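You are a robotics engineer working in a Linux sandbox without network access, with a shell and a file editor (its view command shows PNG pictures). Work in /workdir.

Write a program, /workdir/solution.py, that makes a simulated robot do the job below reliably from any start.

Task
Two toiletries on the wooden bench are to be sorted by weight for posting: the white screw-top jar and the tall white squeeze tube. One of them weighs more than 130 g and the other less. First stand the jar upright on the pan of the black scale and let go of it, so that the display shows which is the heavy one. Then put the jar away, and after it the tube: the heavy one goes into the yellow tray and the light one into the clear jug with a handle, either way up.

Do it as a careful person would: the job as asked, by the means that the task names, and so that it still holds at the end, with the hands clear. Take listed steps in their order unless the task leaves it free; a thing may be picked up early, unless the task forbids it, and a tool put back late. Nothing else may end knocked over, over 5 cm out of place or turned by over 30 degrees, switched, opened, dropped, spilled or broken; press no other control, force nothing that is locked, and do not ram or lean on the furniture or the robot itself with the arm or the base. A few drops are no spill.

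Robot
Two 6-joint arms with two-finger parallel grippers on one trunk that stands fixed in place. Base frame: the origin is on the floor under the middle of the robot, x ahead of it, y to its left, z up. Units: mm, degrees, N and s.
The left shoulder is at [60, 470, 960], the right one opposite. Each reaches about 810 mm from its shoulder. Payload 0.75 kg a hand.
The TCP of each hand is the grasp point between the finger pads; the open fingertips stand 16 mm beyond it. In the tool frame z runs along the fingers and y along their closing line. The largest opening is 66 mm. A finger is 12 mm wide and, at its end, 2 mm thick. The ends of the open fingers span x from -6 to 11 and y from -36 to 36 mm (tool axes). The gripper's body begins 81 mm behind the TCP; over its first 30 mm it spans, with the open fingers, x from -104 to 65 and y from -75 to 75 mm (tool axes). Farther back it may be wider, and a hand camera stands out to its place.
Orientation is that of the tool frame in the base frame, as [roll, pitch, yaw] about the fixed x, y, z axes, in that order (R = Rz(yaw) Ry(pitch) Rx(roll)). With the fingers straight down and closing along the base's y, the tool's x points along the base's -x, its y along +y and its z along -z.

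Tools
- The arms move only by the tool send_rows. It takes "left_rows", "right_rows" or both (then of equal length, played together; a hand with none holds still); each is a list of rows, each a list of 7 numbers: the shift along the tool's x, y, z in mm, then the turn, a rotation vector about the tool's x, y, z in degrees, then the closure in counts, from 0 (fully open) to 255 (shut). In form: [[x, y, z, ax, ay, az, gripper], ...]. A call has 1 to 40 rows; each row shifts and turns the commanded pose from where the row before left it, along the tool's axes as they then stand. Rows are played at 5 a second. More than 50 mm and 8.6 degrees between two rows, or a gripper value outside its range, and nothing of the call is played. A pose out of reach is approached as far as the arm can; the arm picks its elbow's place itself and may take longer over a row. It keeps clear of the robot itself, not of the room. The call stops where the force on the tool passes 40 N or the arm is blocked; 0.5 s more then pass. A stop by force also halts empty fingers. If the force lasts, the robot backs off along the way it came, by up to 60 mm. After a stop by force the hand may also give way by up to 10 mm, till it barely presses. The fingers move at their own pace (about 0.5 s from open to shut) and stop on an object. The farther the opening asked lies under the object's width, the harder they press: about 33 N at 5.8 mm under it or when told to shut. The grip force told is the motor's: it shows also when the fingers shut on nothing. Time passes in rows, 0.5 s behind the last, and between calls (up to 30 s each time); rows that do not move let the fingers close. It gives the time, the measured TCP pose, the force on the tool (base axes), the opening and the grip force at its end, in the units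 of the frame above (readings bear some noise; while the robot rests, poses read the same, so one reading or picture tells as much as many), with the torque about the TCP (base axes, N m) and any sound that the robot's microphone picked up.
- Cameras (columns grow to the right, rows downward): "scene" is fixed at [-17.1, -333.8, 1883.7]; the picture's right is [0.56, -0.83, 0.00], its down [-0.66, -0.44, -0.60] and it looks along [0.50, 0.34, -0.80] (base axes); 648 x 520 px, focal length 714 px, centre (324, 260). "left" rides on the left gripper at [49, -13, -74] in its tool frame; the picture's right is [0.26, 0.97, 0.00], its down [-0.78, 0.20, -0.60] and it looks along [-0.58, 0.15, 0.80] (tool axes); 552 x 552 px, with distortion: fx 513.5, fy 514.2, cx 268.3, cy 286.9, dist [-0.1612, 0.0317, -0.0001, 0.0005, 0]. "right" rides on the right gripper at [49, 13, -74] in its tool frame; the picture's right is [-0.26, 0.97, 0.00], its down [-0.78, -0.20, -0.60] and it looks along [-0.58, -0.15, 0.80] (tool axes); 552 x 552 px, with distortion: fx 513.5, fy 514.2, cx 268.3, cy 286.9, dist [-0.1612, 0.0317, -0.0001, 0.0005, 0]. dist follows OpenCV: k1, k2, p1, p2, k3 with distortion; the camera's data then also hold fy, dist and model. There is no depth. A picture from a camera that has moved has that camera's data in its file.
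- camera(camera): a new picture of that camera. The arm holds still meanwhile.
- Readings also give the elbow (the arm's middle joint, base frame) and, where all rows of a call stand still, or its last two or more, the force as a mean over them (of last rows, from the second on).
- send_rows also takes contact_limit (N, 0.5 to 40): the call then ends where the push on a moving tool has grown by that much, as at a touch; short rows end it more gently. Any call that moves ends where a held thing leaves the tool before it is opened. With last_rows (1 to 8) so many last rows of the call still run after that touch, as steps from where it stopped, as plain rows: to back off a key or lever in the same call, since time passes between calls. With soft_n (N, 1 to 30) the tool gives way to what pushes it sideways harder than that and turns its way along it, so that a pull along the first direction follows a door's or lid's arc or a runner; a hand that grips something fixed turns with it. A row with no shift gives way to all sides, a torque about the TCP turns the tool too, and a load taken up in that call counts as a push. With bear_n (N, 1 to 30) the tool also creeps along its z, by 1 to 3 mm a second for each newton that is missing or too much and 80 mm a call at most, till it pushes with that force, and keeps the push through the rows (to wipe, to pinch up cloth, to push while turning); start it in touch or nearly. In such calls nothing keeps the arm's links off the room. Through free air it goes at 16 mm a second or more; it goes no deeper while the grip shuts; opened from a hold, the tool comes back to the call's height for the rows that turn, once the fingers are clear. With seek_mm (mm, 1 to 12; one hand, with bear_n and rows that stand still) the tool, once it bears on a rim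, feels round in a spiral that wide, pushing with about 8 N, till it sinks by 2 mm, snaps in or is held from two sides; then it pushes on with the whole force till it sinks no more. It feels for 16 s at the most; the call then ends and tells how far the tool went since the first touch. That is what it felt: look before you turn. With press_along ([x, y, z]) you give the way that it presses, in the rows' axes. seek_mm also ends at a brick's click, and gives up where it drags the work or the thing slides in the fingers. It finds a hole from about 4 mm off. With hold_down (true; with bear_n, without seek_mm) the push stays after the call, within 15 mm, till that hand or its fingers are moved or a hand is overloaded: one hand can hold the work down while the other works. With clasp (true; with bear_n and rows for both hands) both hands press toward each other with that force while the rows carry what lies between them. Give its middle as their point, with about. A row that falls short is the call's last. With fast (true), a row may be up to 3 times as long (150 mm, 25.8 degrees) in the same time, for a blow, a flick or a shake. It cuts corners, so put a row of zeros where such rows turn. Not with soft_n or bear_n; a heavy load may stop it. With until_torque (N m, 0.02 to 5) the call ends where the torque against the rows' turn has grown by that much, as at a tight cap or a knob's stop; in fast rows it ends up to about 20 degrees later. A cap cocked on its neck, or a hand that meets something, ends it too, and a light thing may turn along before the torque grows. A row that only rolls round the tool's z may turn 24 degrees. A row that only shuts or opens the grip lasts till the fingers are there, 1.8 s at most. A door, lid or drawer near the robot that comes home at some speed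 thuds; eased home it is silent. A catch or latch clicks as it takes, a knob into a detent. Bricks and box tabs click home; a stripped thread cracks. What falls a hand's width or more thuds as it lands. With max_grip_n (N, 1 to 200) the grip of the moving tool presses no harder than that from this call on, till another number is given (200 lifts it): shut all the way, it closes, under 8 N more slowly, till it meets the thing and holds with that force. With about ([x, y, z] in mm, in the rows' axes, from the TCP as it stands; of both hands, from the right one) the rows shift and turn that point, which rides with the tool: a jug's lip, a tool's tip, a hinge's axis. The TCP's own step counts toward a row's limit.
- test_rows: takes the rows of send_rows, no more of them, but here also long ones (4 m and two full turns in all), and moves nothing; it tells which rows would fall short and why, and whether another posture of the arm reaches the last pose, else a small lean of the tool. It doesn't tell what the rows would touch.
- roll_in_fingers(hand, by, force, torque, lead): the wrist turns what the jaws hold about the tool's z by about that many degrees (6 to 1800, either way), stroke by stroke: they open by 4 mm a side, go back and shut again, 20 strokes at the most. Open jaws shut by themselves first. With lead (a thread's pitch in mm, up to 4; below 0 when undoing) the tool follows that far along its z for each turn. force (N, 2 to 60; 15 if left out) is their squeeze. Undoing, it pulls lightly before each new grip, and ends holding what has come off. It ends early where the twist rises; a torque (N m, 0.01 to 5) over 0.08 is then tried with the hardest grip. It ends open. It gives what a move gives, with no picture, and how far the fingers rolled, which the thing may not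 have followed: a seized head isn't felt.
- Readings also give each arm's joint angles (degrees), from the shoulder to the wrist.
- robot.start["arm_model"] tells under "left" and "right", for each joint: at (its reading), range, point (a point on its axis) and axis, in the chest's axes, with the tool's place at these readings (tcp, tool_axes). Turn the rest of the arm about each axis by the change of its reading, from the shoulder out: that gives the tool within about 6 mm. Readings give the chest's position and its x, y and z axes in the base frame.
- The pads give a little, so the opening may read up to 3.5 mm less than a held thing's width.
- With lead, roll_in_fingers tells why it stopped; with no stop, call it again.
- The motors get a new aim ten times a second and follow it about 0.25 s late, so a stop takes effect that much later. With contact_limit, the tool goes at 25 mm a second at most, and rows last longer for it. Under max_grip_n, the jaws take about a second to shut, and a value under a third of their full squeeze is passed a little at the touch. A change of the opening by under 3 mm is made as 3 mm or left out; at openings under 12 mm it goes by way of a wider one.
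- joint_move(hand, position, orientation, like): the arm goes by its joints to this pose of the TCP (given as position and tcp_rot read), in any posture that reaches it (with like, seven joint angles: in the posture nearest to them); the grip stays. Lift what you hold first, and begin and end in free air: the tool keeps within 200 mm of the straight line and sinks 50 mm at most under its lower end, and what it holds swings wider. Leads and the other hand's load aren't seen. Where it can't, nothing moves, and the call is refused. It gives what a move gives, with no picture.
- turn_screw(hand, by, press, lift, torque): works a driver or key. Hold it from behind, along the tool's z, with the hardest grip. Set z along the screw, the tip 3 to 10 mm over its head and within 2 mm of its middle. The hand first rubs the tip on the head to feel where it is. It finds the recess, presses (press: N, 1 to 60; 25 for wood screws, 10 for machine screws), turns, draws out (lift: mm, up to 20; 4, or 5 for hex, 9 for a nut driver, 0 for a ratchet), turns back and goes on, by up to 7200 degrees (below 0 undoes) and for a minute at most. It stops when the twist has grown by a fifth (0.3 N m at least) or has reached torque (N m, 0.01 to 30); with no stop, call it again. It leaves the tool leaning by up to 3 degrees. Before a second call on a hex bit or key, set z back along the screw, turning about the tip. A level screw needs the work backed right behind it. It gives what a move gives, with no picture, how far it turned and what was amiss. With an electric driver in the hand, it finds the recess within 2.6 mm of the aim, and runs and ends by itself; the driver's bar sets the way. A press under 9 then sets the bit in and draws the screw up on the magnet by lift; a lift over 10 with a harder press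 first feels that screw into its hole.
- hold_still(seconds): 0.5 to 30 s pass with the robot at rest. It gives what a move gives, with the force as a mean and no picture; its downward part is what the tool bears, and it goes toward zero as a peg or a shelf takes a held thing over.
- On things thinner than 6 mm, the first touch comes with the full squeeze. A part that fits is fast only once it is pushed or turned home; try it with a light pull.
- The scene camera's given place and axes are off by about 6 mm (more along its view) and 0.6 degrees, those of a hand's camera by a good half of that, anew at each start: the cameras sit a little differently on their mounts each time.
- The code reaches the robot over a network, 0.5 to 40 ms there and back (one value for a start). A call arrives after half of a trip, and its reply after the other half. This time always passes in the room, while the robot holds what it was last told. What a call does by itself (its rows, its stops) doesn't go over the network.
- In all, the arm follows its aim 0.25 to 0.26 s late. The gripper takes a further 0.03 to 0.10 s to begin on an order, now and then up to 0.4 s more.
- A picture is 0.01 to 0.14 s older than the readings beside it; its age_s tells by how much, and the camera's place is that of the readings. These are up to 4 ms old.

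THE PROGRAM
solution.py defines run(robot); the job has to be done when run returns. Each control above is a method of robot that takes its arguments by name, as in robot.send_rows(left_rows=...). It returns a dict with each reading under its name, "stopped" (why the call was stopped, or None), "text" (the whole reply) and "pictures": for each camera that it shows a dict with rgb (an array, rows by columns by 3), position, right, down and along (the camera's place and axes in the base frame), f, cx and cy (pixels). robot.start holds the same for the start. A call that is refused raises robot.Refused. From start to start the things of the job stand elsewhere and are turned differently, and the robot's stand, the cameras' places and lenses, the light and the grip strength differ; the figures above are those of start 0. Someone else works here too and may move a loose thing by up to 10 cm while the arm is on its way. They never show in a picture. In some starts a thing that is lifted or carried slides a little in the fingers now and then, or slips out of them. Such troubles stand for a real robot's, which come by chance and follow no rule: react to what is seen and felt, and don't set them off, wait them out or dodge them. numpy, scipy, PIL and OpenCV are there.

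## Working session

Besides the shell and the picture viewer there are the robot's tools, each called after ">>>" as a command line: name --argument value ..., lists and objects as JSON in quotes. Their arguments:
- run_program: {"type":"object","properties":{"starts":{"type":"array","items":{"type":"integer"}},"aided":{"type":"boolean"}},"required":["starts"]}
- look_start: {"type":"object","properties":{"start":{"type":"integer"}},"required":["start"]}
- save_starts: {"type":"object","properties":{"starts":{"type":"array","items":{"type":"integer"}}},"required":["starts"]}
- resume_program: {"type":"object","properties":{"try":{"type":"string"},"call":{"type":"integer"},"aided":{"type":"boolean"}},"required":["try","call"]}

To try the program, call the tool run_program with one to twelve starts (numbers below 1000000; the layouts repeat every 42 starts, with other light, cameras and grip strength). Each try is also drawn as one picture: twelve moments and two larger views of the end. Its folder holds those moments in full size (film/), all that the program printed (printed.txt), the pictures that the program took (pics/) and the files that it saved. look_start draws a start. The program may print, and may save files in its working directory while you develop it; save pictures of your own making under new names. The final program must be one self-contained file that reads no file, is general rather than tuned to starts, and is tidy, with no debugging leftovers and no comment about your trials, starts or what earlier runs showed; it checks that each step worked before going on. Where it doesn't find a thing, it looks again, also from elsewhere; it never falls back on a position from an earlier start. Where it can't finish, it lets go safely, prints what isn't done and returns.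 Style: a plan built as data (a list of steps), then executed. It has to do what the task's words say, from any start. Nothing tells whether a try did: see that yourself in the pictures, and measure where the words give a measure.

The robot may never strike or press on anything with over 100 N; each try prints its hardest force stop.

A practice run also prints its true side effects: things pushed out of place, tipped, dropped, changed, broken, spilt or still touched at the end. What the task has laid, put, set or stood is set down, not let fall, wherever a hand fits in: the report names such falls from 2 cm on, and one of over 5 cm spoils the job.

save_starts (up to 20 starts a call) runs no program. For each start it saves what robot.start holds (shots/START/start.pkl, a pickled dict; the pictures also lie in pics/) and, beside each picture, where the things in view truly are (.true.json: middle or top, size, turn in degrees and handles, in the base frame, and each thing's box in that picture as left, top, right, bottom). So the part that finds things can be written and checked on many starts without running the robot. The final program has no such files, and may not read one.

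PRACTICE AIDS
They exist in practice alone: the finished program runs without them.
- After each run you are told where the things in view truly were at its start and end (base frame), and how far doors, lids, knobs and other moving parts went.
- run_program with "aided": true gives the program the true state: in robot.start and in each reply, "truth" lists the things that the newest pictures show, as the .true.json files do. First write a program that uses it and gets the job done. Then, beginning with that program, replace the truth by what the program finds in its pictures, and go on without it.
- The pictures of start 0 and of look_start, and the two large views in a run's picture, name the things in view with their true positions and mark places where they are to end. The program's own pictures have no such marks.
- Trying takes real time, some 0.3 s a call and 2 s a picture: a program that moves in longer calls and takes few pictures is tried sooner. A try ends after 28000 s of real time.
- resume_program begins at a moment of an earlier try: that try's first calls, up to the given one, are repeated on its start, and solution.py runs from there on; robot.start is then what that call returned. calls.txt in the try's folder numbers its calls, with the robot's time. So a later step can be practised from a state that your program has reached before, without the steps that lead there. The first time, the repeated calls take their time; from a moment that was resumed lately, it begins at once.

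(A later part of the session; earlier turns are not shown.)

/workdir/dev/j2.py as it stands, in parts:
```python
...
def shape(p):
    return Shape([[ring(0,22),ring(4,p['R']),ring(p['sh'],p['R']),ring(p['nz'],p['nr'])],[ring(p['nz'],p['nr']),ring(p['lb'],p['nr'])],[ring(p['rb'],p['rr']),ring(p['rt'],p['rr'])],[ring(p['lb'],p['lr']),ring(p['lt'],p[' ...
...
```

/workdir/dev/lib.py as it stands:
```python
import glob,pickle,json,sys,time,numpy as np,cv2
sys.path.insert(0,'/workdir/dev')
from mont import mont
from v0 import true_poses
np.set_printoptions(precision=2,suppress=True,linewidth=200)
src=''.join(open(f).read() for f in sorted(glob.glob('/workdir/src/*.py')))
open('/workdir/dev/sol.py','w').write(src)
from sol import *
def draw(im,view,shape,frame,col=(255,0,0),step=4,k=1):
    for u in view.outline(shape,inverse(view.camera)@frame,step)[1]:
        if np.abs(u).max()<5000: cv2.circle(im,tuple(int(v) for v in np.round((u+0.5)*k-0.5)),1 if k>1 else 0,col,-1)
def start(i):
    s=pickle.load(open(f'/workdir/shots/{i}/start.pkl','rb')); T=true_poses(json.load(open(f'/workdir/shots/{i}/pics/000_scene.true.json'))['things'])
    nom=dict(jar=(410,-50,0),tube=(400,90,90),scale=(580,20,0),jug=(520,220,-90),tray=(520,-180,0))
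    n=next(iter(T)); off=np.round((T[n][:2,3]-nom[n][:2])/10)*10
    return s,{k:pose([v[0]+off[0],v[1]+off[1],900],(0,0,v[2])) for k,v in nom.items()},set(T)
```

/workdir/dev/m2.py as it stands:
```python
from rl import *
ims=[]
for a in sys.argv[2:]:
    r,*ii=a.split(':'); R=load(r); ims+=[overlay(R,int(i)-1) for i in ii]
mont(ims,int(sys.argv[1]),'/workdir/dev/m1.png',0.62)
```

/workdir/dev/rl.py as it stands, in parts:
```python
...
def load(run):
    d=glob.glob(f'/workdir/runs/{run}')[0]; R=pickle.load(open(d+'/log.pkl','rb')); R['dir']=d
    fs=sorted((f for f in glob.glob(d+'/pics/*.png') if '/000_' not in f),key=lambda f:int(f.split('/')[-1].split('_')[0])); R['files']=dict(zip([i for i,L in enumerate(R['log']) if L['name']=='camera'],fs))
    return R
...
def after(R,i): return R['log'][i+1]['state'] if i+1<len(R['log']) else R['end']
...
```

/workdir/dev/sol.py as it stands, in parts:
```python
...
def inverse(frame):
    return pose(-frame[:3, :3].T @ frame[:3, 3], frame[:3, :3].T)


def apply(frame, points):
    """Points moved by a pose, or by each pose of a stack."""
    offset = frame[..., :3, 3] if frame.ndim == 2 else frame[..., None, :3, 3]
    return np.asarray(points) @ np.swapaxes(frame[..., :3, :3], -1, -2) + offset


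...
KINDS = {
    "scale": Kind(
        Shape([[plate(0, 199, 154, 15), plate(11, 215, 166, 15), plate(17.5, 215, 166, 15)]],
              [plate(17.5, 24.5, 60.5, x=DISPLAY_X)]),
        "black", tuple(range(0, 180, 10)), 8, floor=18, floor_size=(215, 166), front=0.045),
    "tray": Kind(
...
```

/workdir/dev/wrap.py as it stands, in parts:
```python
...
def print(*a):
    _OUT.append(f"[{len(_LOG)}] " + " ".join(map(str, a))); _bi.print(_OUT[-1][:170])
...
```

>>> run_program --starts '[100,101,102,103,104,105,106,107,108,109,110,111]' --aided false

```text
start 100: the program ran to its end; ended at 163 s after 119 calls; force stops 0; side effects: none; picture: runs/022_start100/film.png
truly, at the start (base frame, mm): vitamin jar middle [410.0, -50.0, 951.0], turned 90.0 degrees; dosing scale pan top [598.0, 20.0, 918.0], turned -90.0 degrees; pocket finds tray inside top [520.0, -180.0, 904.0], turned -180.0 degrees; hand cream tube middle [400.0, 90.0, 990.0], turned 90.0 degrees; measuring jug middle [520.0, 198.0, 963.0], turned 90.0 degrees; door key middle [340.0, 460.0, 901.0], turned 130.0 degrees; coin middle [340.0, 520.0, 901.0], turned 90.0 degrees; coat button middle [340.0, 590.0, 902.0], turned 90.0 degrees; sorting bench right drawer middle [499.0, 437.0, 781.0], slid to 0.0 (shut 0.0, open 336.0); ultraviolet steriliser start button middle [662.0, 390.0, 918.0], slid to -0.0 (shut 0.0, open 3.0); pocket finds tray middle [520.0, -180.0, 920.0], turned -180.0 degrees; toothbrush middle [564.0, 732.0, 906.0], turned -158.0 degrees
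truly, at the end (base frame, mm): vitamin jar middle [543.0, -179.0, 955.0], turned 82.0 degrees; dosing scale pan top [598.0, 20.0, 918.0], turned -90.0 degrees; pocket finds tray inside top [520.0, -180.0, 904.0], turned -180.0 degrees; hand cream tube middle [520.0, 221.0, 994.0], turned 151.0 degrees; measuring jug middle [520.0, 198.0, 963.0], turned 90.0 degrees; coat button middle [340.0, 590.0, 902.0], turned 90.0 degrees; coin middle [340.0, 520.0, 901.0], turned 90.0 degrees; clothes peg middle [328.0, 899.0, 905.0], turned 101.0 degrees; door key middle [340.0, 460.0, 901.0], turned 130.0 degrees; clothes peg middle [328.0, 999.0, 905.0], turned 95.0 degrees
truly, parts that move: sorting bench right drawer slides from 0 (shut) to 336 (open) mm: 0 at the start, 0 to 0 on the way, 0 at the end; ultraviolet steriliser start button slides from 0 (shut) to 3 (open) mm: -0 at the start, -0 to -0 on the way, -0 at the end; dosing scale tare button slides from 0 (shut) to 2 (open) mm: -0 at the start, -0 to -0 on the way, -0 at the end; sorting bench far right drawer slides from 0 (shut) to 336 (open) mm: 0 at the start, 0 to 0 on the way, 0 at the end; travel soap case lid turns from 0 (shut) to 120 (open) degrees: -0 at the start, -0 to -0 on the way, -0 at the end; mending chest elastic drawer slides from 0 (shut) to 125 (open) mm: 0 at the start, 0 to 0 on the way, 0 at the end; mending chest pegs drawer slides from 0 (shut) to 125 (open) mm: 0 at the start, 0 to 0 on the way, 0 at the end; ultraviolet steriliser lid turns from 0 (shut) to 100 (open) degrees: -0 at the start, -0 to -0 on the way, -0 at the end
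[44] The jar weighs 161 g.
[119] Done: the jar is in the tray, the tube is in the jug

start 101: the program ran to its end; ended at 187 s after 140 calls; force stops 0; side effects: none; picture: runs/022_start101/film.png
truly, at the start (base frame, mm): vitamin jar middle [410.0, -50.0, 951.0], turned 90.0 degrees; dosing scale pan top [598.0, 20.0, 918.0], turned -90.0 degrees; pocket finds tray inside top [520.0, -180.0, 904.0], turned -180.0 degrees; hand cream tube middle [400.0, 90.0, 990.0], turned 90.0 degrees; measuring jug middle [520.0, 198.0, 963.0], turned 90.0 degrees; door key middle [340.0, 460.0, 901.0], turned 130.0 degrees; coin middle [340.0, 520.0, 901.0], turned 90.0 degrees; coat button middle [340.0, 590.0, 902.0], turned 90.0 degrees; sorting bench right drawer middle [499.0, 437.0, 781.0], slid to 0.0 (shut 0.0, open 336.0); pocket finds tray middle [520.0, -180.0, 920.0], turned -180.0 degrees; ultraviolet steriliser start button middle [662.0, 390.0, 918.0], slid to -0.0 (shut 0.0, open 3.0); toothbrush middle [564.0, 732.0, 906.0], turned -158.0 degrees
truly, at the end (base frame, mm): vitamin jar middle [544.0, -180.0, 955.0], turned 46.0 degrees; dosing scale pan top [598.0, 20.0, 918.0], turned -90.0 degrees; pocket finds tray inside top [520.0, -180.0, 904.0], turned -180.0 degrees; hand cream tube middle [520.0, 220.0, 994.0], turned 150.0 degrees; measuring jug middle [520.0, 198.0, 963.0], turned 90.0 degrees
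truly, parts that move: sorting bench right drawer slides from 0 (shut) to 336 (open) mm: 0 at the start, 0 to 0 on the way, 0 at the end; ultraviolet steriliser start button slides from 0 (shut) to 3 (open) mm: -0 at the start, -0 to -0 on the way, -0 at the end; dosing scale tare button slides from 0 (shut) to 2 (open) mm: -0 at the start, -0 to -0 on the way, -0 at the end; sorting bench far right drawer slides from 0 (shut) to 336 (open) mm: 0 at the start, 0 to 0 on the way, 0 at the end; travel soap case lid turns from 0 (shut) to 120 (open) degrees: -0 at the start, -0 to -0 on the way, -0 at the end; hand vacuum power button slides from 0 (shut) to 2 (open) mm: -0 at the start, -0 to -0 on the way, -0 at the end; mending chest elastic drawer slides from 0 (shut) to 125 (open) mm: 0 at the start, 0 to 0 on the way, 0 at the end; mending chest ribbon drawer slides from 0 (shut) to 125 (open) mm: 0 at the start, 0 to 0 on the way, 0 at the end
[42] The jar weighs 161 g.
[93] Setback at 'put the tube away': the left arm stopped in row 5 (left hand): the held thing left the tool; the commanded pose is now the measured one
[140] Done: the jar is in the tray, the tube is in the jug

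start 102: the program ran to its end; ended at 166 s after 124 calls; force stops 0; side effects: none; picture: runs/022_start102/film.png
truly, at the start (base frame, mm): vitamin jar middle [410.0, -50.0, 951.0], turned 90.0 degrees; dosing scale pan top [598.0, 20.0, 918.0], turned -90.0 degrees; pocket finds tray inside top [520.0, -180.0, 904.0], turned -180.0 degrees; hand cream tube middle [400.0, 90.0, 990.0], turned 90.0 degrees; measuring jug middle [520.0, 198.0, 963.0], turned 90.0 degrees; door key middle [340.0, 460.0, 901.0], turned 130.0 degrees; coin middle [340.0, 520.0, 901.0], turned 90.0 degrees; coat button middle [340.0, 590.0, 902.0], turned 90.0 degrees; sorting bench right drawer middle [499.0, 437.0, 781.0], slid to 0.0 (shut 0.0, open 336.0); pocket finds tray middle [520.0, -180.0, 920.0], turned -180.0 degrees; ultraviolet steriliser start button middle [662.0, 390.0, 918.0], slid to -0.0 (shut 0.0, open 3.0); toothbrush middle [564.0, 732.0, 906.0], turned -158.0 degrees
truly, at the end (base frame, mm): vitamin jar middle [542.0, -178.0, 955.0], turned 61.0 degrees; dosing scale pan top [598.0, 20.0, 918.0], turned -90.0 degrees; pocket finds tray inside top [520.0, -180.0, 904.0], turned -180.0 degrees; hand cream tube middle [522.0, 221.0, 994.0], turned 151.0 degrees; measuring jug middle [520.0, 198.0, 963.0], turned 90.0 degrees; coat button middle [340.0, 590.0, 902.0], turned 90.0 degrees; coin middle [340.0, 520.0, 901.0], turned 90.0 degrees; clothes peg middle [328.0, 899.0, 905.0], turned 101.0 degrees; clothes peg jaw middle [338.0, 899.0, 905.0], turned to -0.0 degrees (shut 0.0, open 20.0); door key middle [340.0, 460.0, 901.0], turned 130.0 degrees; clothes peg jaw middle [338.0, 999.0, 905.0], turned to -0.0 degrees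 (shut 0.0, open 20.0)
truly, parts that move: sorting bench right drawer slides from 0 (shut) to 336 (open) mm: 0 at the start, 0 to 0 on the way, 0 at the end; ultraviolet steriliser start button slides from 0 (shut) to 3 (open) mm: -0 at the start, -0 to -0 on the way, -0 at the end; clothes peg jaw turns from 0 (shut) to 20 (open) degrees: -0 at the start, -0 to -0 on the way, -0 at the end; clothes peg jaw turns from 0 (shut) to 20 (open) degrees: -0 at the start, -0 to -0 on the way, -0 at the end; dosing scale tare button slides from 0 (shut) to 2 (open) mm: -0 at the start, -0 to -0 on the way, -0 at the end; sorting bench far right drawer slides from 0 (shut) to 336 (open) mm: 0 at the start, 0 to 0 on the way, 0 at the end; clothes peg jaw turns from 0 (shut) to 20 (open) degrees: -0 at the start, -0 to -0 on the way, -0 at the end; travel soap case lid turns from 0 (shut) to 120 (open) degrees: -0 at the start, -0 to -0 on the way, -0 at the end
[47] The jar weighs 161 g.
[124] Done: the jar is in the tray, the tube is in the jug

start 103: the program ran to its end; ended at 157 s after 124 calls; force stops 0; side effects: none; picture: runs/022_start103/film.png
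truly, at the start (base frame, mm): vitamin jar middle [410.0, -100.0, 951.0], turned 90.0 degrees; dosing scale pan top [598.0, -30.0, 918.0], turned -90.0 degrees; pocket finds tray inside top [520.0, -230.0, 904.0], turned -180.0 degrees; hand cream tube middle [400.0, 40.0, 990.0], turned 90.0 degrees; measuring jug middle [520.0, 148.0, 963.0], turned 90.0 degrees; coin middle [340.0, 470.0, 901.0], turned 90.0 degrees; door key middle [340.0, 410.0, 901.0], turned 130.0 degrees; coat button middle [340.0, 540.0, 902.0], turned 90.0 degrees; pocket finds tray middle [520.0, -230.0, 920.0], turned -180.0 degrees; vitamin jar lid middle [410.0, -100.0, 998.0], turned 90.0 degrees; toothbrush middle [564.0, 682.0, 906.0], turned -158.0 degrees; sorting bench right drawer middle [499.0, 387.0, 781.0], slid to 0.0 (shut 0.0, open 336.0)
truly, at the end (base frame, mm): vitamin jar middle [522.0, -227.0, 955.0], turned 62.0 degrees; dosing scale pan top [598.0, -30.0, 918.0], turned -90.0 degrees; pocket finds tray inside top [520.0, -230.0, 904.0], turned -180.0 degrees; hand cream tube middle [521.0, 175.0, 994.0], turned 144.0 degrees; measuring jug middle [520.0, 148.0, 963.0], turned 90.0 degrees
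truly, parts that move: sorting bench right drawer slides from 0 (shut) to 336 (open) mm: 0 at the start, 0 to 0 on the way, 0 at the end; dosing scale tare button slides from 0 (shut) to 2 (open) mm: -0 at the start, -0 to -0 on the way, -0 at the end; sorting bench far right drawer slides from 0 (shut) to 336 (open) mm: 0 at the start, 0 to 0 on the way, 0 at the end; travel soap case lid turns from 0 (shut) to 120 (open) degrees: -0 at the start, -0 to -0 on the way, -0 at the end; mending chest elastic drawer slides from 0 (shut) to 125 (open) mm: 0 at the start, 0 to 0 on the way, 0 at the end; ultraviolet steriliser start button slides from 0 (shut) to 3 (open) mm: -0 at the start, -0 to -0 on the way, -0 at the end; mending chest ribbon drawer slides from 0 (shut) to 125 (open) mm: 0 at the start, 0 to 0 on the way, 0 at the end; mending chest thimbles drawer slides from 0 (shut) to 125 (open) mm: 0 at the start, 0 to 0 on the way, 0 at the end
[43] The jar weighs 161 g.
[124] Done: the jar is in the tray, the tube is in the jug

start 104: the program ran to its end; ended at 191 s after 146 calls; force stops 0; side effects: none; picture: runs/022_start104/film.png
truly, at the start (base frame, mm): vitamin jar middle [410.0, -50.0, 951.0], turned 90.0 degrees; dosing scale pan top [598.0, 20.0, 918.0], turned -90.0 degrees; pocket finds tray inside top [520.0, -180.0, 904.0], turned -180.0 degrees; hand cream tube middle [400.0, 90.0, 990.0], turned 90.0 degrees; measuring jug middle [520.0, 198.0, 963.0], turned 90.0 degrees; door key middle [340.0, 460.0, 901.0], turned 130.0 degrees; coin middle [340.0, 520.0, 901.0], turned 90.0 degrees; coat button middle [340.0, 590.0, 902.0], turned 90.0 degrees; sorting bench right drawer middle [499.0, 437.0, 781.0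], slid to 0.0 (shut 0.0, open 336.0); pocket finds tray middle [520.0, -180.0, 920.0], turned -180.0 degrees; ultraviolet steriliser start button middle [662.0, 390.0, 918.0], slid to -0.0 (shut 0.0, open 3.0); toothbrush middle [564.0, 732.0, 906.0], turned -158.0 degrees
truly, at the end (base frame, mm): vitamin jar middle [545.0, -182.0, 955.0], turned 42.0 degrees; dosing scale pan top [598.0, 20.0, 918.0], turned -90.0 degrees; pocket finds tray inside top [520.0, -180.0, 904.0], turned -180.0 degrees; hand cream tube middle [519.0, 218.0, 994.0], turned 150.0 degrees; measuring jug middle [520.0, 198.0, 963.0], turned 90.0 degrees
truly, parts that move: sorting bench right drawer slides from 0 (shut) to 336 (open) mm: 0 at the start, 0 to 0 on the way, 0 at the end; ultraviolet steriliser start button slides from 0 (shut) to 3 (open) mm: -0 at the start, -0 to -0 on the way, -0 at the end; dosing scale tare button slides from 0 (shut) to 2 (open) mm: -0 at the start, -0 to -0 on the way, -0 at the end; sorting bench far right drawer slides from 0 (shut) to 336 (open) mm: 0 at the start, 0 to 0 on the way, 0 at the end; travel soap case lid turns from 0 (shut) to 120 (open) degrees: -0 at the start, -0 to -0 on the way, -0 at the end; hand vacuum power button slides from 0 (shut) to 2 (open) mm: -0 at the start, -0 to -0 on the way, -0 at the end; mending chest ribbon drawer slides from 0 (shut) to 125 (open) mm: 0 at the start, 0 to 0 on the way, 0 at the end; mending chest elastic drawer slides from 0 (shut) to 125 (open) mm: 0 at the start, 0 to 0 on the way, 0 at the end
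[43] The jar weighs 161 g.
[106] Setback at 'put the tube away': the tube slid in the fingers
[146] Done: the jar is in the tray, the tube is in the jug

start 105: the program ran to its end; ended at 268 s after 218 calls; force stops 0; side effects: none; picture: runs/022_start105/film.png
truly, at the start (base frame, mm): vitamin jar middle [410.0, -100.0, 951.0], turned 90.0 degrees; dosing scale pan top [598.0, -30.0, 918.0], turned -90.0 degrees; pocket finds tray inside top [520.0, -230.0, 904.0], turned -180.0 degrees; hand cream tube middle [400.0, 40.0, 990.0], turned 90.0 degrees; measuring jug middle [520.0, 148.0, 963.0], turned 90.0 degrees; coin middle [340.0, 470.0, 901.0], turned 90.0 degrees; door key middle [340.0, 410.0, 901.0], turned 130.0 degrees; coat button middle [340.0, 540.0, 902.0], turned 90.0 degrees; vitamin jar lid middle [410.0, -100.0, 998.0], turned 90.0 degrees; dosing scale tare button middle [494.0, -85.0, 919.0], slid to -0.0 (shut 0.0, open 2.0); pocket finds tray middle [520.0, -230.0, 920.0], turned -180.0 degrees; toothbrush middle [564.0, 682.0, 906.0], turned -158.0 degrees; sorting bench right drawer middle [499.0, 387.0, 781.0], slid to 0.0 (shut 0.0, open 336.0)
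truly, at the end (base frame, mm): vitamin jar middle [522.0, -229.0, 955.0], turned 62.0 degrees; dosing scale pan top [598.0, -30.0, 918.0], turned -90.0 degrees; hand cream tube middle [519.0, 170.0, 994.0], turned 140.0 degrees; measuring jug middle [520.0, 148.0, 963.0], turned 90.0 degrees; clothes peg middle [328.0, 849.0, 905.0], turned 101.0 degrees; clothes peg jaw middle [338.0, 849.0, 905.0], turned to -0.0 degrees (shut 0.0, open 20.0); coat button middle [340.0, 540.0, 902.0], turned 90.0 degrees; coin middle [340.0, 470.0, 901.0], turned 90.0 degrees; clothes peg middle [328.0, 949.0, 905.0], turned 95.0 degrees; clothes peg jaw middle [338.0, 949.0, 905.0], turned to -0.0 degrees (shut 0.0, open 20.0); door key middle [340.0, 410.0, 901.0], turned 130.0 degrees; lint roller middle [400.0, 970.0, 926.0], turned 100.0 degrees
truly, parts that move: dosing scale tare button slides from 0 (shut) to 2 (open) mm: -0 at the start, -0 to -0 on the way, -0 at the end; sorting bench right drawer slides from 0 (shut) to 336 (open) mm: 0 at the start, 0 to 0 on the way, 0 at the end; clothes peg jaw turns from 0 (shut) to 20 (open) degrees: -0 at the start, -0 to -0 on the way, -0 at the end; clothes peg jaw turns from 0 (shut) to 20 (open) degrees: -0 at the start, -0 to -0 on the way, -0 at the end; sorting bench far right drawer slides from 0 (shut) to 336 (open) mm: 0 at the start, 0 to 0 on the way, 0 at the end; clothes peg jaw turns from 0 (shut) to 20 (open) degrees: -0 at the start, -0 to -0 on the way, -0 at the end; mending chest elastic drawer slides from 0 (shut) to 125 (open) mm: 0 at the start, 0 to 0 on the way, 0 at the end; mending chest ribbon drawer slides from 0 (shut) to 125 (open) mm: 0 at the start, 0 to 0 on the way, 0 at the end
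[25] Setback at 'stand the jar on the scale': the jar slid in the fingers
[66] The jar weighs 161 g.
[127] Setback at 'put the tube away': the tube slid in the fingers
[149] Setback at 'put the tube away': the tube slid in the fingers
[173] Setback at 'put the tube away': the tube slid in the fingers
[218] Done: the jar is in the tray, the tube is in the jug

start 106: the program ran to its end; ended at 161 s after 122 calls; force stops 0; side effects: none; picture: runs/022_start106/film.png
truly, at the start (base frame, mm): vitamin jar middle [410.0, -50.0, 951.0], turned 90.0 degrees; dosing scale pan top [598.0, 20.0, 918.0], turned -90.0 degrees; pocket finds tray inside top [520.0, -180.0, 904.0], turned -180.0 degrees; hand cream tube middle [400.0, 90.0, 990.0], turned 90.0 degrees; measuring jug middle [520.0, 198.0, 963.0], turned 90.0 degrees; door key middle [340.0, 460.0, 901.0], turned 130.0 degrees; coin middle [340.0, 520.0, 901.0], turned 90.0 degrees; coat button middle [340.0, 590.0, 902.0], turned 90.0 degrees; sorting bench right drawer middle [499.0, 437.0, 781.0], slid to 0.0 (shut 0.0, open 336.0); ultraviolet steriliser start button middle [662.0, 390.0, 918.0], slid to -0.0 (shut 0.0, open 3.0); pocket finds tray middle [520.0, -180.0, 920.0], turned -180.0 degrees; toothbrush middle [564.0, 732.0, 906.0], turned -158.0 degrees
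truly, at the end (base frame, mm): vitamin jar middle [521.0, -182.0, 955.0], turned 79.0 degrees; dosing scale pan top [598.0, 20.0, 918.0], turned -90.0 degrees; pocket finds tray inside top [520.0, -180.0, 904.0], turned -180.0 degrees; hand cream tube middle [523.0, 219.0, 994.0], turned 150.0 degrees; measuring jug middle [520.0, 198.0, 963.0], turned 90.0 degrees; coat button middle [340.0, 590.0, 902.0], turned 90.0 degrees; coin middle [340.0, 520.0, 901.0], turned 90.0 degrees; clothes peg middle [328.0, 899.0, 905.0], turned 101.0 degrees; clothes peg jaw middle [338.0, 899.0, 905.0], turned to -0.0 degrees (shut 0.0, open 20.0); door key middle [340.0, 460.0, 901.0], turned 130.0 degrees; clothes peg jaw middle [338.0, 999.0, 905.0], turned to -0.0 degrees (shut 0.0, open 20.0)
truly, parts that move: sorting bench right drawer slides from 0 (shut) to 336 (open) mm: 0 at the start, 0 to 0 on the way, 0 at the end; ultraviolet steriliser start button slides from 0 (shut) to 3 (open) mm: -0 at the start, -0 to -0 on the way, -0 at the end; clothes peg jaw turns from 0 (shut) to 20 (open) degrees: -0 at the start, -0 to -0 on the way, -0 at the end; clothes peg jaw turns from 0 (shut) to 20 (open) degrees: -0 at the start, -0 to -0 on the way, -0 at the end; dosing scale tare button slides from 0 (shut) to 2 (open) mm: -0 at the start, -0 to -0 on the way, -0 at the end; sorting bench far right drawer slides from 0 (shut) to 336 (open) mm: 0 at the start, 0 to 0 on the way, 0 at the end; clothes peg jaw turns from 0 (shut) to 20 (open) degrees: -0 at the start, -0 to -0 on the way, -0 at the end; travel soap case lid turns from 0 (shut) to 120 (open) degrees: -0 at the start, -0 to -0 on the way, -0 at the end
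[45] The jar weighs 161 g.
[122] Done: the jar is in the tray, the tube is in the jug

start 107: the program ran to its end; ended at 180 s after 126 calls; force stops 0; side effects: none; picture: runs/022_start107/film.png
truly, at the start (base frame, mm): vitamin jar middle [410.0, 0.0, 951.0], turned 90.0 degrees; dosing scale pan top [598.0, 70.0, 918.0], turned -90.0 degrees; pocket finds tray inside top [520.0, -130.0, 904.0], turned -180.0 degrees; hand cream tube middle [400.0, 140.0, 990.0], turned 90.0 degrees; measuring jug middle [520.0, 248.0, 963.0], turned 90.0 degrees; vitamin jar lid middle [410.0, 0.0, 998.0], turned 90.0 degrees; dosing scale tare button middle [494.0, 15.0, 919.0], slid to -0.0 (shut 0.0, open 2.0); dosing scale middle [580.0, 70.0, 909.0], turned -90.0 degrees
truly, at the end (base frame, mm): vitamin jar middle [540.0, -128.0, 955.0], turned 86.0 degrees; dosing scale pan top [598.0, 70.0, 918.0], turned -90.0 degrees; pocket finds tray inside top [520.0, -130.0, 904.0], turned -180.0 degrees; hand cream tube middle [521.0, 267.0, 994.0], turned 159.0 degrees; measuring jug middle [520.0, 248.0, 963.0], turned 90.0 degrees
truly, parts that move: dosing scale tare button slides from 0 (shut) to 2 (open) mm: -0 at the start, -0 to -0 on the way, -0 at the end; sorting bench far right drawer slides from 0 (shut) to 336 (open) mm: 0 at the start, 0 to 0 on the way, 0 at the end; travel soap case lid turns from 0 (shut) to 120 (open) degrees: -0 at the start, -0 to -0 on the way, -0 at the end; mending chest elastic drawer slides from 0 (shut) to 125 (open) mm: 0 at the start, 0 to 0 on the way, 0 at the end; mending chest ribbon drawer slides from 0 (shut) to 125 (open) mm: 0 at the start, 0 to 0 on the way, 0 at the end; mending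 chest pegs drawer slides from 0 (shut) to 125 (open) mm: 0 at the start, 0 to 0 on the way, 0 at the end; mending chest spare soap drawer slides from 0 (shut) to 125 (open) mm: 0 at the start, 0 to 0 on the way, 0 at the end; ultraviolet steriliser start button slides from 0 (shut) to 3 (open) mm: -0 at the start, -0 to -0 on the way, -0 at the end
[47] The jar weighs 161 g.
[126] Done: the jar is in the tray, the tube is in the jug

start 108: the program ran to its end; ended at 269 s after 216 calls; force stops 0; side effects: none; picture: runs/022_start108/film.png
truly, at the start (base frame, mm): vitamin jar middle [410.0, -100.0, 951.0], turned 90.0 degrees; dosing scale pan top [598.0, -30.0, 918.0], turned -90.0 degrees; pocket finds tray inside top [520.0, -230.0, 904.0], turned -180.0 degrees; hand cream tube middle [400.0, 40.0, 990.0], turned 90.0 degrees; measuring jug middle [520.0, 148.0, 963.0], turned 90.0 degrees; coin middle [340.0, 470.0, 901.0], turned 90.0 degrees; door key middle [340.0, 410.0, 901.0], turned 130.0 degrees; coat button middle [340.0, 540.0, 902.0], turned 90.0 degrees; pocket finds tray middle [520.0, -230.0, 920.0], turned -180.0 degrees; vitamin jar lid middle [410.0, -100.0, 998.0], turned 90.0 degrees; toothbrush middle [564.0, 682.0, 906.0], turned -158.0 degrees; sorting bench right drawer middle [499.0, 387.0, 781.0], slid to 0.0 (shut 0.0, open 336.0)
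truly, at the end (base frame, mm): vitamin jar middle [525.0, -230.0, 955.0], turned 74.0 degrees; dosing scale pan top [598.0, -30.0, 918.0], turned -90.0 degrees; hand cream tube middle [520.0, 168.0, 994.0], turned 150.0 degrees; measuring jug middle [520.0, 148.0, 963.0], turned 90.0 degrees; clothes peg middle [328.0, 849.0, 905.0], turned 101.0 degrees; clothes peg jaw middle [338.0, 849.0, 905.0], turned to -0.0 degrees (shut 0.0, open 20.0); coat button middle [340.0, 540.0, 902.0], turned 90.0 degrees; coin middle [340.0, 470.0, 901.0], turned 90.0 degrees; clothes peg middle [328.0, 949.0, 905.0], turned 95.0 degrees; clothes peg jaw middle [338.0, 949.0, 905.0], turned to -0.0 degrees (shut 0.0, open 20.0); door key middle [340.0, 410.0, 901.0], turned 130.0 degrees
truly, parts that move: sorting bench right drawer slides from 0 (shut) to 336 (open) mm: 0 at the start, 0 to 0 on the way, 0 at the end; clothes peg jaw turns from 0 (shut) to 20 (open) degrees: -0 at the start, -0 to -0 on the way, -0 at the end; clothes peg jaw turns from 0 (shut) to 20 (open) degrees: -0 at the start, -0 to -0 on the way, -0 at the end; dosing scale tare button slides from 0 (shut) to 2 (open) mm: -0 at the start, -0 to -0 on the way, -0 at the end; sorting bench far right drawer slides from 0 (shut) to 336 (open) mm: 0 at the start, 0 to 0 on the way, 0 at the end; clothes peg jaw turns from 0 (shut) to 20 (open) degrees: -0 at the start, -0 to -0 on the way, -0 at the end; travel soap case lid turns from 0 (shut) to 120 (open) degrees: -0 at the start, -0 to -0 on the way, -0 at the end; mending chest ribbon drawer slides from 0 (shut) to 125 (open) mm: 0 at the start, 0 to 0 on the way, 0 at the end
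[28] Setback at 'stand the jar on the scale': the jar slid in the fingers
[66] The jar weighs 161 g.
[125] Setback at 'put the tube away': the tube slid in the fingers
[150] Setback at 'put the tube away': the tube slid in the fingers
[175] Setback at 'put the tube away': the tube slid in the fingers
[216] Done: the jar is in the tray, the tube is in the jug

start 109: the program ran to its end; ended at 190 s after 66 calls; force stops 0; side effects: vitamin jar was dropped, not set down; picture: runs/022_start109/film.png
truly, at the start (base frame, mm): vitamin jar middle [460.0, 0.0, 951.0], turned 90.0 degrees; dosing scale pan top [648.0, 70.0, 918.0], turned -90.0 degrees; pocket finds tray inside top [570.0, -130.0, 904.0], turned -180.0 degrees; hand cream tube middle [450.0, 140.0, 990.0], turned 90.0 degrees; measuring jug middle [570.0, 248.0, 963.0], turned 90.0 degrees; door key middle [390.0, 510.0, 901.0], turned 130.0 degrees; coin middle [390.0, 570.0, 901.0], turned 90.0 degrees; coat button middle [390.0, 640.0, 902.0], turned 90.0 degrees
truly, at the end (base frame, mm): vitamin jar middle [512.0, -46.0, 925.0], turned 93.0 degrees; dosing scale pan top [648.0, 70.0, 918.0], turned -90.0 degrees; pocket finds tray inside top [572.0, -139.0, 904.0], turned -177.0 degrees; hand cream tube middle [450.0, 140.0, 990.0], turned 90.0 degrees; measuring jug middle [570.0, 248.0, 963.0], turned 90.0 degrees; coat button middle [390.0, 640.0, 902.0], turned 90.0 degrees; coin middle [390.0, 570.0, 901.0], turned 90.0 degrees; door key middle [390.0, 510.0, 901.0], turned 130.0 degrees
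truly, parts that move: dosing scale tare button slides from 0 (shut) to 2 (open) mm: -0 at the start, -0 to -0 on the way, -0 at the end; sorting bench far right drawer slides from 0 (shut) to 336 (open) mm: 0 at the start, 0 to 0 on the way, 0 at the end; travel soap case lid turns from 0 (shut) to 120 (open) degrees: -0 at the start, -0 to -0 on the way, -0 at the end
[24] Setback at 'stand the jar on the scale': the right arm stopped in row 8 (right hand): the held thing left the tool; the commanded pose is now the measured one
[35] Setback at 'stand the jar on the scale': no hand can get at the jar
[40] Setback at 'stand the jar on the scale': no hand can get at the jar
[45] Setback at 'stand the jar on the scale': no hand can get at the jar
[50] Setback at 'stand the jar on the scale': no hand can get at the jar
[55] Setback at 'stand the jar on the scale': no hand can get at the jar
[60] Setback at 'stand the jar on the scale': no hand can get at the jar
[65] Setback at 'stand the jar on the scale': no hand can get at the jar
[66] Not done: stand the jar on the scale; read the jar's weight; put the jar away; put the tube away; see that both are where they belong

start 110: the program ran to its end; ended at 196 s after 142 calls; force stops 0; side effects: none; picture: runs/022_start110/film.png
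truly, at the start (base frame, mm): vitamin jar middle [410.0, -50.0, 951.0], turned 90.0 degrees; dosing scale pan top [598.0, 20.0, 918.0], turned -90.0 degrees; pocket finds tray inside top [520.0, -180.0, 904.0], turned -180.0 degrees; hand cream tube middle [400.0, 90.0, 990.0], turned 90.0 degrees; measuring jug middle [520.0, 198.0, 963.0], turned 90.0 degrees; door key middle [340.0, 460.0, 901.0], turned 130.0 degrees; coin middle [340.0, 520.0, 901.0], turned 90.0 degrees; coat button middle [340.0, 590.0, 902.0], turned 90.0 degrees; sorting bench right drawer middle [499.0, 437.0, 781.0], slid to 0.0 (shut 0.0, open 336.0); pocket finds tray middle [520.0, -180.0, 920.0], turned -180.0 degrees; ultraviolet steriliser start button middle [662.0, 390.0, 918.0], slid to -0.0 (shut 0.0, open 3.0); toothbrush middle [564.0, 732.0, 906.0], turned -158.0 degrees
truly, at the end (base frame, mm): vitamin jar middle [543.0, -180.0, 955.0], turned 74.0 degrees; dosing scale pan top [598.0, 20.0, 918.0], turned -90.0 degrees; pocket finds tray inside top [520.0, -180.0, 904.0], turned -180.0 degrees; hand cream tube middle [521.0, 220.0, 994.0], turned 150.0 degrees; measuring jug middle [520.0, 198.0, 963.0], turned 90.0 degrees; coat button middle [340.0, 590.0, 902.0], turned 90.0 degrees; coin middle [340.0, 520.0, 901.0], turned 90.0 degrees; clothes peg middle [328.0, 899.0, 905.0], turned 101.0 degrees; clothes peg jaw middle [338.0, 899.0, 905.0], turned to -0.0 degrees (shut 0.0, open 20.0); door key middle [340.0, 460.0, 901.0], turned 130.0 degrees; clothes peg jaw middle [338.0, 999.0, 905.0], turned to -0.0 degrees (shut 0.0, open 20.0)
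truly, parts that move: sorting bench right drawer slides from 0 (shut) to 336 (open) mm: 0 at the start, 0 to 0 on the way, 0 at the end; ultraviolet steriliser start button slides from 0 (shut) to 3 (open) mm: -0 at the start, -0 to -0 on the way, -0 at the end; clothes peg jaw turns from 0 (shut) to 20 (open) degrees: -0 at the start, -0 to -0 on the way, -0 at the end; clothes peg jaw turns from 0 (shut) to 20 (open) degrees: -0 at the start, -0 to -0 on the way, -0 at the end; dosing scale tare button slides from 0 (shut) to 2 (open) mm: -0 at the start, -0 to -0 on the way, -0 at the end; sorting bench far right drawer slides from 0 (shut) to 336 (open) mm: 0 at the start, 0 to 0 on the way, 0 at the end; travel soap case lid turns from 0 (shut) to 120 (open) degrees: -0 at the start, -0 to -0 on the way, -0 at the end; clothes peg jaw turns from 0 (shut) to 20 (open) degrees: -0 at the start, -0 to -0 on the way, -0 at the end
[42] The jar weighs 161 g.
[100] Setback at 'put the tube away': the tube slid in the fingers
[142] Done: the jar is in the tray, the tube is in the jug

start 111: the program ran to its end; ended at 144 s after 116 calls; force stops 0; side effects: none; picture: runs/022_start111/film.png
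truly, at the start (base frame, mm): vitamin jar middle [410.0, -100.0, 951.0], turned 90.0 degrees; dosing scale pan top [598.0, -30.0, 918.0], turned -90.0 degrees; pocket finds tray inside top [520.0, -230.0, 904.0], turned -180.0 degrees; hand cream tube middle [400.0, 40.0, 990.0], turned 90.0 degrees; measuring jug middle [520.0, 148.0, 963.0], turned 90.0 degrees; coin middle [340.0, 470.0, 901.0], turned 90.0 degrees; door key middle [340.0, 410.0, 901.0], turned 130.0 degrees; coat button middle [340.0, 540.0, 902.0], turned 90.0 degrees; pocket finds tray middle [520.0, -230.0, 920.0], turned -180.0 degrees; vitamin jar lid middle [410.0, -100.0, 998.0], turned 90.0 degrees; toothbrush middle [564.0, 682.0, 906.0], turned -158.0 degrees; sorting bench right drawer middle [499.0, 387.0, 781.0], slid to 0.0 (shut 0.0, open 336.0)
truly, at the end (base frame, mm): vitamin jar middle [523.0, -229.0, 955.0], turned 67.0 degrees; dosing scale pan top [598.0, -30.0, 918.0], turned -90.0 degrees; pocket finds tray inside top [520.0, -230.0, 904.0], turned 180.0 degrees; hand cream tube middle [520.0, 172.0, 994.0], turned 143.0 degrees; measuring jug middle [520.0, 148.0, 963.0], turned 90.0 degrees
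truly, parts that move: sorting bench right drawer slides from 0 (shut) to 336 (open) mm: 0 at the start, 0 to 0 on the way, 0 at the end; dosing scale tare button slides from 0 (shut) to 2 (open) mm: -0 at the start, -0 to -0 on the way, -0 at the end; sorting bench far right drawer slides from 0 (shut) to 336 (open) mm: 0 at the start, 0 to 0 on the way, 0 at the end; travel soap case lid turns from 0 (shut) to 120 (open) degrees: -0 at the start, -0 to -0 on the way, -0 at the end; mending chest elastic drawer slides from 0 (shut) to 125 (open) mm: 0 at the start, 0 to 0 on the way, 0 at the end; ultraviolet steriliser start button slides from 0 (shut) to 3 (open) mm: -0 at the start, -0 to -0 on the way, -0 at the end; mending chest ribbon drawer slides from 0 (shut) to 125 (open) mm: 0 at the start, 0 to 0 on the way, 0 at the end; mending chest pegs drawer slides from 0 (shut) to 125 (open) mm: 0 at the start, 0 to 0 on the way, 0 at the end
[39] The jar weighs 161 g.
[116] Done: the jar is in the tray, the tube is in the jug
```

```bash
cd /workdir/dev && python3 rl.py 022_start109 b 12 35 | cut -c1-130; python3 m2.py 4 022_start109:19:22:23:29:31:32 2>&1 | tail -1
```

```text
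12 r pick/travel/follow 15 t42 [ 369    8 1020] F7 w65.9 
13 scene  
14 right [ 374.    5. 1016.] 
15 r pick/go_straight/follow 4 t44 [ 405   19 1010] F18 w65.9 
16 r pick/go_straight/follow 1 t44 [ 411   16 1008] F16 w65.9 
17 right [ 412.   16. 1009.] 
18 r pick/go_straight/follow 6 t47 [457  17 992] F19 w65.9 
19 right [457.  18. 992.] 
20 r pick/grip_and_lift/grip/set_opening 2 t48 [457  19 993] F17 w40.7 
21 r pick/grip_and_lift/go_straight/follow 4 t50 [ 457   19 1020] F10 w40.7 
22 scene  
23 right [ 458.   19. 1019.] 
24 r set_down/travel/follow 33 t53 [ 463   19 1098] F14 w0.0 stopped in row 8 (right hand): the held thing left the tool; the comm
25 r release/set_opening 2 t55 [ 463   19 1098] F10 w26.0 
26 r release/withdraw/go_straight/follow 8 t57 [ 373   11 1166] F21 w26.0 
27 r release/withdraw/set_opening 2 t58 [ 372   10 1166] F25 w65.9 
28 r survey/park/travel/follow 33 t65 [ 153 -684 1147] F12 w65.9 
29 scene  
30 l survey/search_with_hands/travel/follow 22 t71 [ 262  155 1167] F20 w65.9 
31 left [ 262.  154. 1169.] 
32 l search_with_hands/park/travel/follow 21 t76 [ 159  710 1154] F15 w65.9 
33 r choose_hand/inspect/travel/follow 32 t85 [ 313   -1 1057] F5 w65.9 
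34 scene  
35 right [ 313.   -1. 1058.] 
KeyError: 'camera'
```

```bash
cd /workdir/dev && python3 m2.py 3 022_start109:19:22:23:29:31:35 2>&1 | tail -1
```

```text
(no output)
```

View /workdir/dev/m1.png

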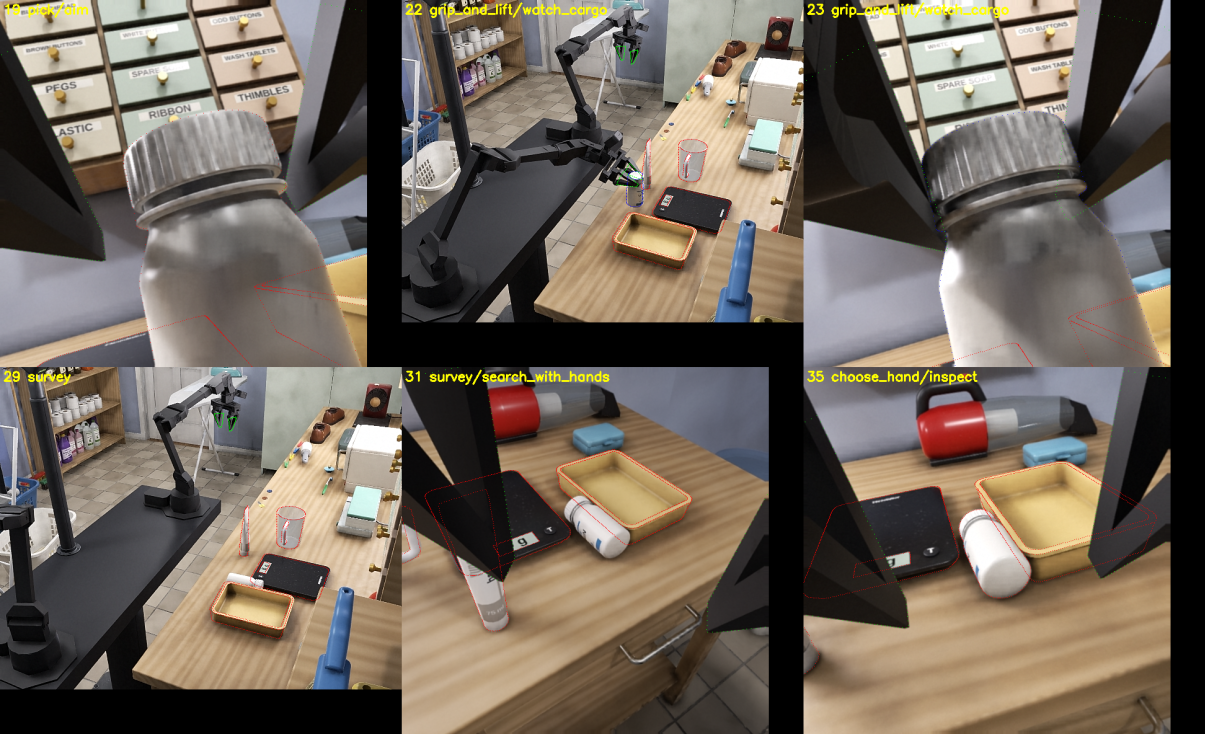

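```bash
cd /workdir/dev && cat > g1.py <<'E'
from rl import *
for pat in sys.argv[1:]:
  for d in sorted(glob.glob(f'/workdir/runs/{pat}*')):
    R=load(d.split('/')[-1]); out=[]; cur=None
    for i,L in enumerate(R['log']):
        st=after(R,i)
        for s,a in st['arms'].items():
            if a['cargo']:
                m=apply(a['in_hand'],KINDS[a['cargo']].shape.middle); tcp=inverse(a['in_hand'])[2,3]
                if cur is None:
                    tilt=np.degrees(np.arccos(-a['hand'][2,2])); cur=dict(n=a['cargo'],s=s,m=m,txt=f"{a['cargo'][0]}{s[0]} z{tcp:.0f} t{tilt:.0f} w{a['opening']:.0f} F{L['reply'].get(s+'_finger_force',0):.0f}:",sl=[])
                if L['name']=='camera' and L['args']['camera']==s: cur['sl'].append(f"{np.linalg.norm(m-cur['m']):.0f}")
                if L['reply'].get('stopped'): cur['sl'].append('OUT')
        if cur and not any(a['cargo'] for a in st['arms'].values()): out.append(cur['txt']+','.join(cur['sl'])); cur=None
    print(d.split('/')[-1][4:].replace('start',''),' | '.join(out))
E
python3 g1.py 017 019 022
```

```text
0 jr z64 t40 w48 F33:2,2 | jr z63 t40 w48 F33:2,3,3 | tl z136 t50 w14 F33:0,0,0,0
27 jr z64 t45 w48 F26:1,1 | jr z64 t45 w48 F26:2,1,2 | tl z137 t46 w14 F26:0,0,0,0
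28 jr z60 t55 w48 F33:0,1 | jr z69 t54 w49 F33:1,1,1 | tl z132 t55 w13 F33:0,0,0,0
29 jr z93 t70 w40 F30:0,1 | jr z95 t75 w40 F31:3,3,3 | tl z137 t45 w14 F31:0,0,0,0
30 jr z66 t40 w48 F33:1,1 | jr z64 t40 w48 F33:1,1,1 | tl z136 t50 w13 F33:0,0,0,0
31 jr z64 t50 w48 F33:1,1 | jr z63 t50 w48 F33:1,1,1 | tl z138 t40 w14 F33:0,0,0,0
32 jr z62 t50 w48 F33:1,1 | jr z69 t50 w48 F33:1,1,1 | tl z141 t40 w13 F33:0,0,0,0
33 jr z62 t50 w48 F33:1,1 | jr z63 t50 w48 F33:1,1,1 | tl z140 t40 w14 F33:0,0,0,0
34 jr z63 t50 w49 F33:1,1 | jr z71 t49 w48 F33:1,3,4 | tl z138 t40 w13 F33:0,0,0,0
35 jr z62 t50 w48 F32:1,1 | jr z72 t50 w48 F33:1,1,3 | tl z137 t40 w14 F32:0,0,0,0
36 jr z65 t50 w48 F33:2,1 | jr z64 t51 w48 F33:17 | jr z63 t50 w48 F33:3,3,3 | tl z138 t46 w12 F33:0,14,14,18
37 jr z65 t50 w48 F30:1,2 | jr z62 t50 w48 F29:1,1,0 | tl z137 t40 w14 F29:0,12,12,12
38 jr z63 t51 w48 F21:1,3 | jr z61 t50 w48 F21:1,4,5 | tl z136 t40 w14 F21:0,0,0,0
39 jr z64 t50 w48 F33:34 | jr z62 t50 w48 F33:0,0 | jr z62 t50 w48 F34:0,0,3 | tl z139 t40 w13 F33:0,0,0,10
40 jr z65 t50 w48 F27:1,1 | jr z71 t49 w49 F27:0,2,2 | tl z138 t30 w14 F27:0,16,16,16
41 jr z92 t70 w40 F33:1,1 | jr z88 t70 w40 F33:2,2,2 | tl z136 t45 w14 F33:0,0,0,0
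42 jr z64 t40 w49 F33:1,2 | jr z64 t39 w49 F33:2,2,2 | tl z134 t50 w14 F33:0,0,0,0
43 jr z64 t55 w48 F34:1,0 | jr z71 t55 w48 F33:1,0,0 | tl z137 t40 w14 F33:0,0,0,0
44 jr z60 t55 w48 F33:1,0 | jr z69 t55 w48 F34:1,0,1 | tl z138 t40 w14 F33:0,0,0,0
45 jr z72 t60 w48 F24:1,7 | jr z94 t60 w41 F24:1,1,1 | tl z138 t50 w14 F24:0,14,14,14
46 jr z62 t55 w48 F33:1,1 | jr z69 t55 w48 F34:1,1,1 | tl z138 t40 w14 F33:0,0,10,10
47 jr z62 t50 w48 F26:1,1 | jr z75 t50 w48 F26:3,3,3 | tl z137 t40 w13 F26:0,0,8,8
48 jr z63 t50 w48 F20:36 | jr z63 t50 w48 F20:2,3 | jr z63 t50 w48 F20:1,1,1 | tl z138 t40 w15 F20:0,0,0,0
49 jr z64 t50 w48 F28:23 | jr z65 t51 w48 F28:1,1 | jr z63 t50 w48 F28:0,0,1 | tl z136 t40 w14 F28:32 | tl z137 t40 w14 F28:0,12,12,12
100 jr z61 t55 w48 F32:1,0 | jr z70 t55 w48 F32:0,1,1 | tl z138 t40 w14 F32:0,0,0,0
101 jr z61 t50 w48 F24:1,1 | jr z60 t50 w48 F24:1,3,3 | tl z136 t40 w14 F24:0,OUT | tl z138 t40 w14 F24:0,10,18,18
102 jr z62 t50 w48 F33:1,1 | jr z63 t50 w48 F33:1,1,1 | tl z138 t40 w14 F33:0,0,0,0
103 jr z62 t45 w48 F34:0,1 | jr z65 t45 w48 F33:0,0,1 | tl z137 t45 w14 F33:0,0,0,0
104 jr z63 t50 w48 F24:1,1 | jr z58 t49 w48 F24:0,0,0 | tl z138 t40 w14 F24:24 | tl z139 t41 w14 F24:0,0,0,10
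105 jr z63 t45 w48 F32:35 | jr z64 t45 w48 F33:1,1 | jr z64 t45 w48 F33:1,2,2 | tl z135 t45 w14 F33:34 | tl z137 t45 w14 F33:32 | tl z137 t45 w14 F33:32 | tl z135 t45 w14 F33:0,0,0,0
106 jr z65 t50 w48 F24:1,1 | jr z73 t50 w48 F24:1,1,1 | tl z139 t40 w14 F25:0,6,6,6
107 jr z93 t65 w41 F24:1,1 | jr z91 t65 w41 F24:1,2,1 | tl z141 t35 w13 F24:0,0,0,0
108 jr z67 t45 w48 F33:27 | jr z67 t45 w48 F33:1,1 | jr z65 t46 w48 F33:1,2,2 | tl z133 t45 w15 F33:34 | tl z136 t45 w14 F33:22 | tl z135 t45 w14 F33:28 | tl z133 t45 w14 F33:0,0,0,0
109 jr z92 t70 w41 F33:1,OUT
110 jr z63 t55 w48 F33:3,10 | jr z60 t50 w48 F33:1,4,4 | tl z137 t40 w14 F33:36 | tl z138 t40 w13 F34:0,0,0,0
111 jr z64 t45 w48 F21:2,2 | jr z66 t45 w48 F21:1,1,1 | tl z135 t45 w14 F21:0,0,0,0
```

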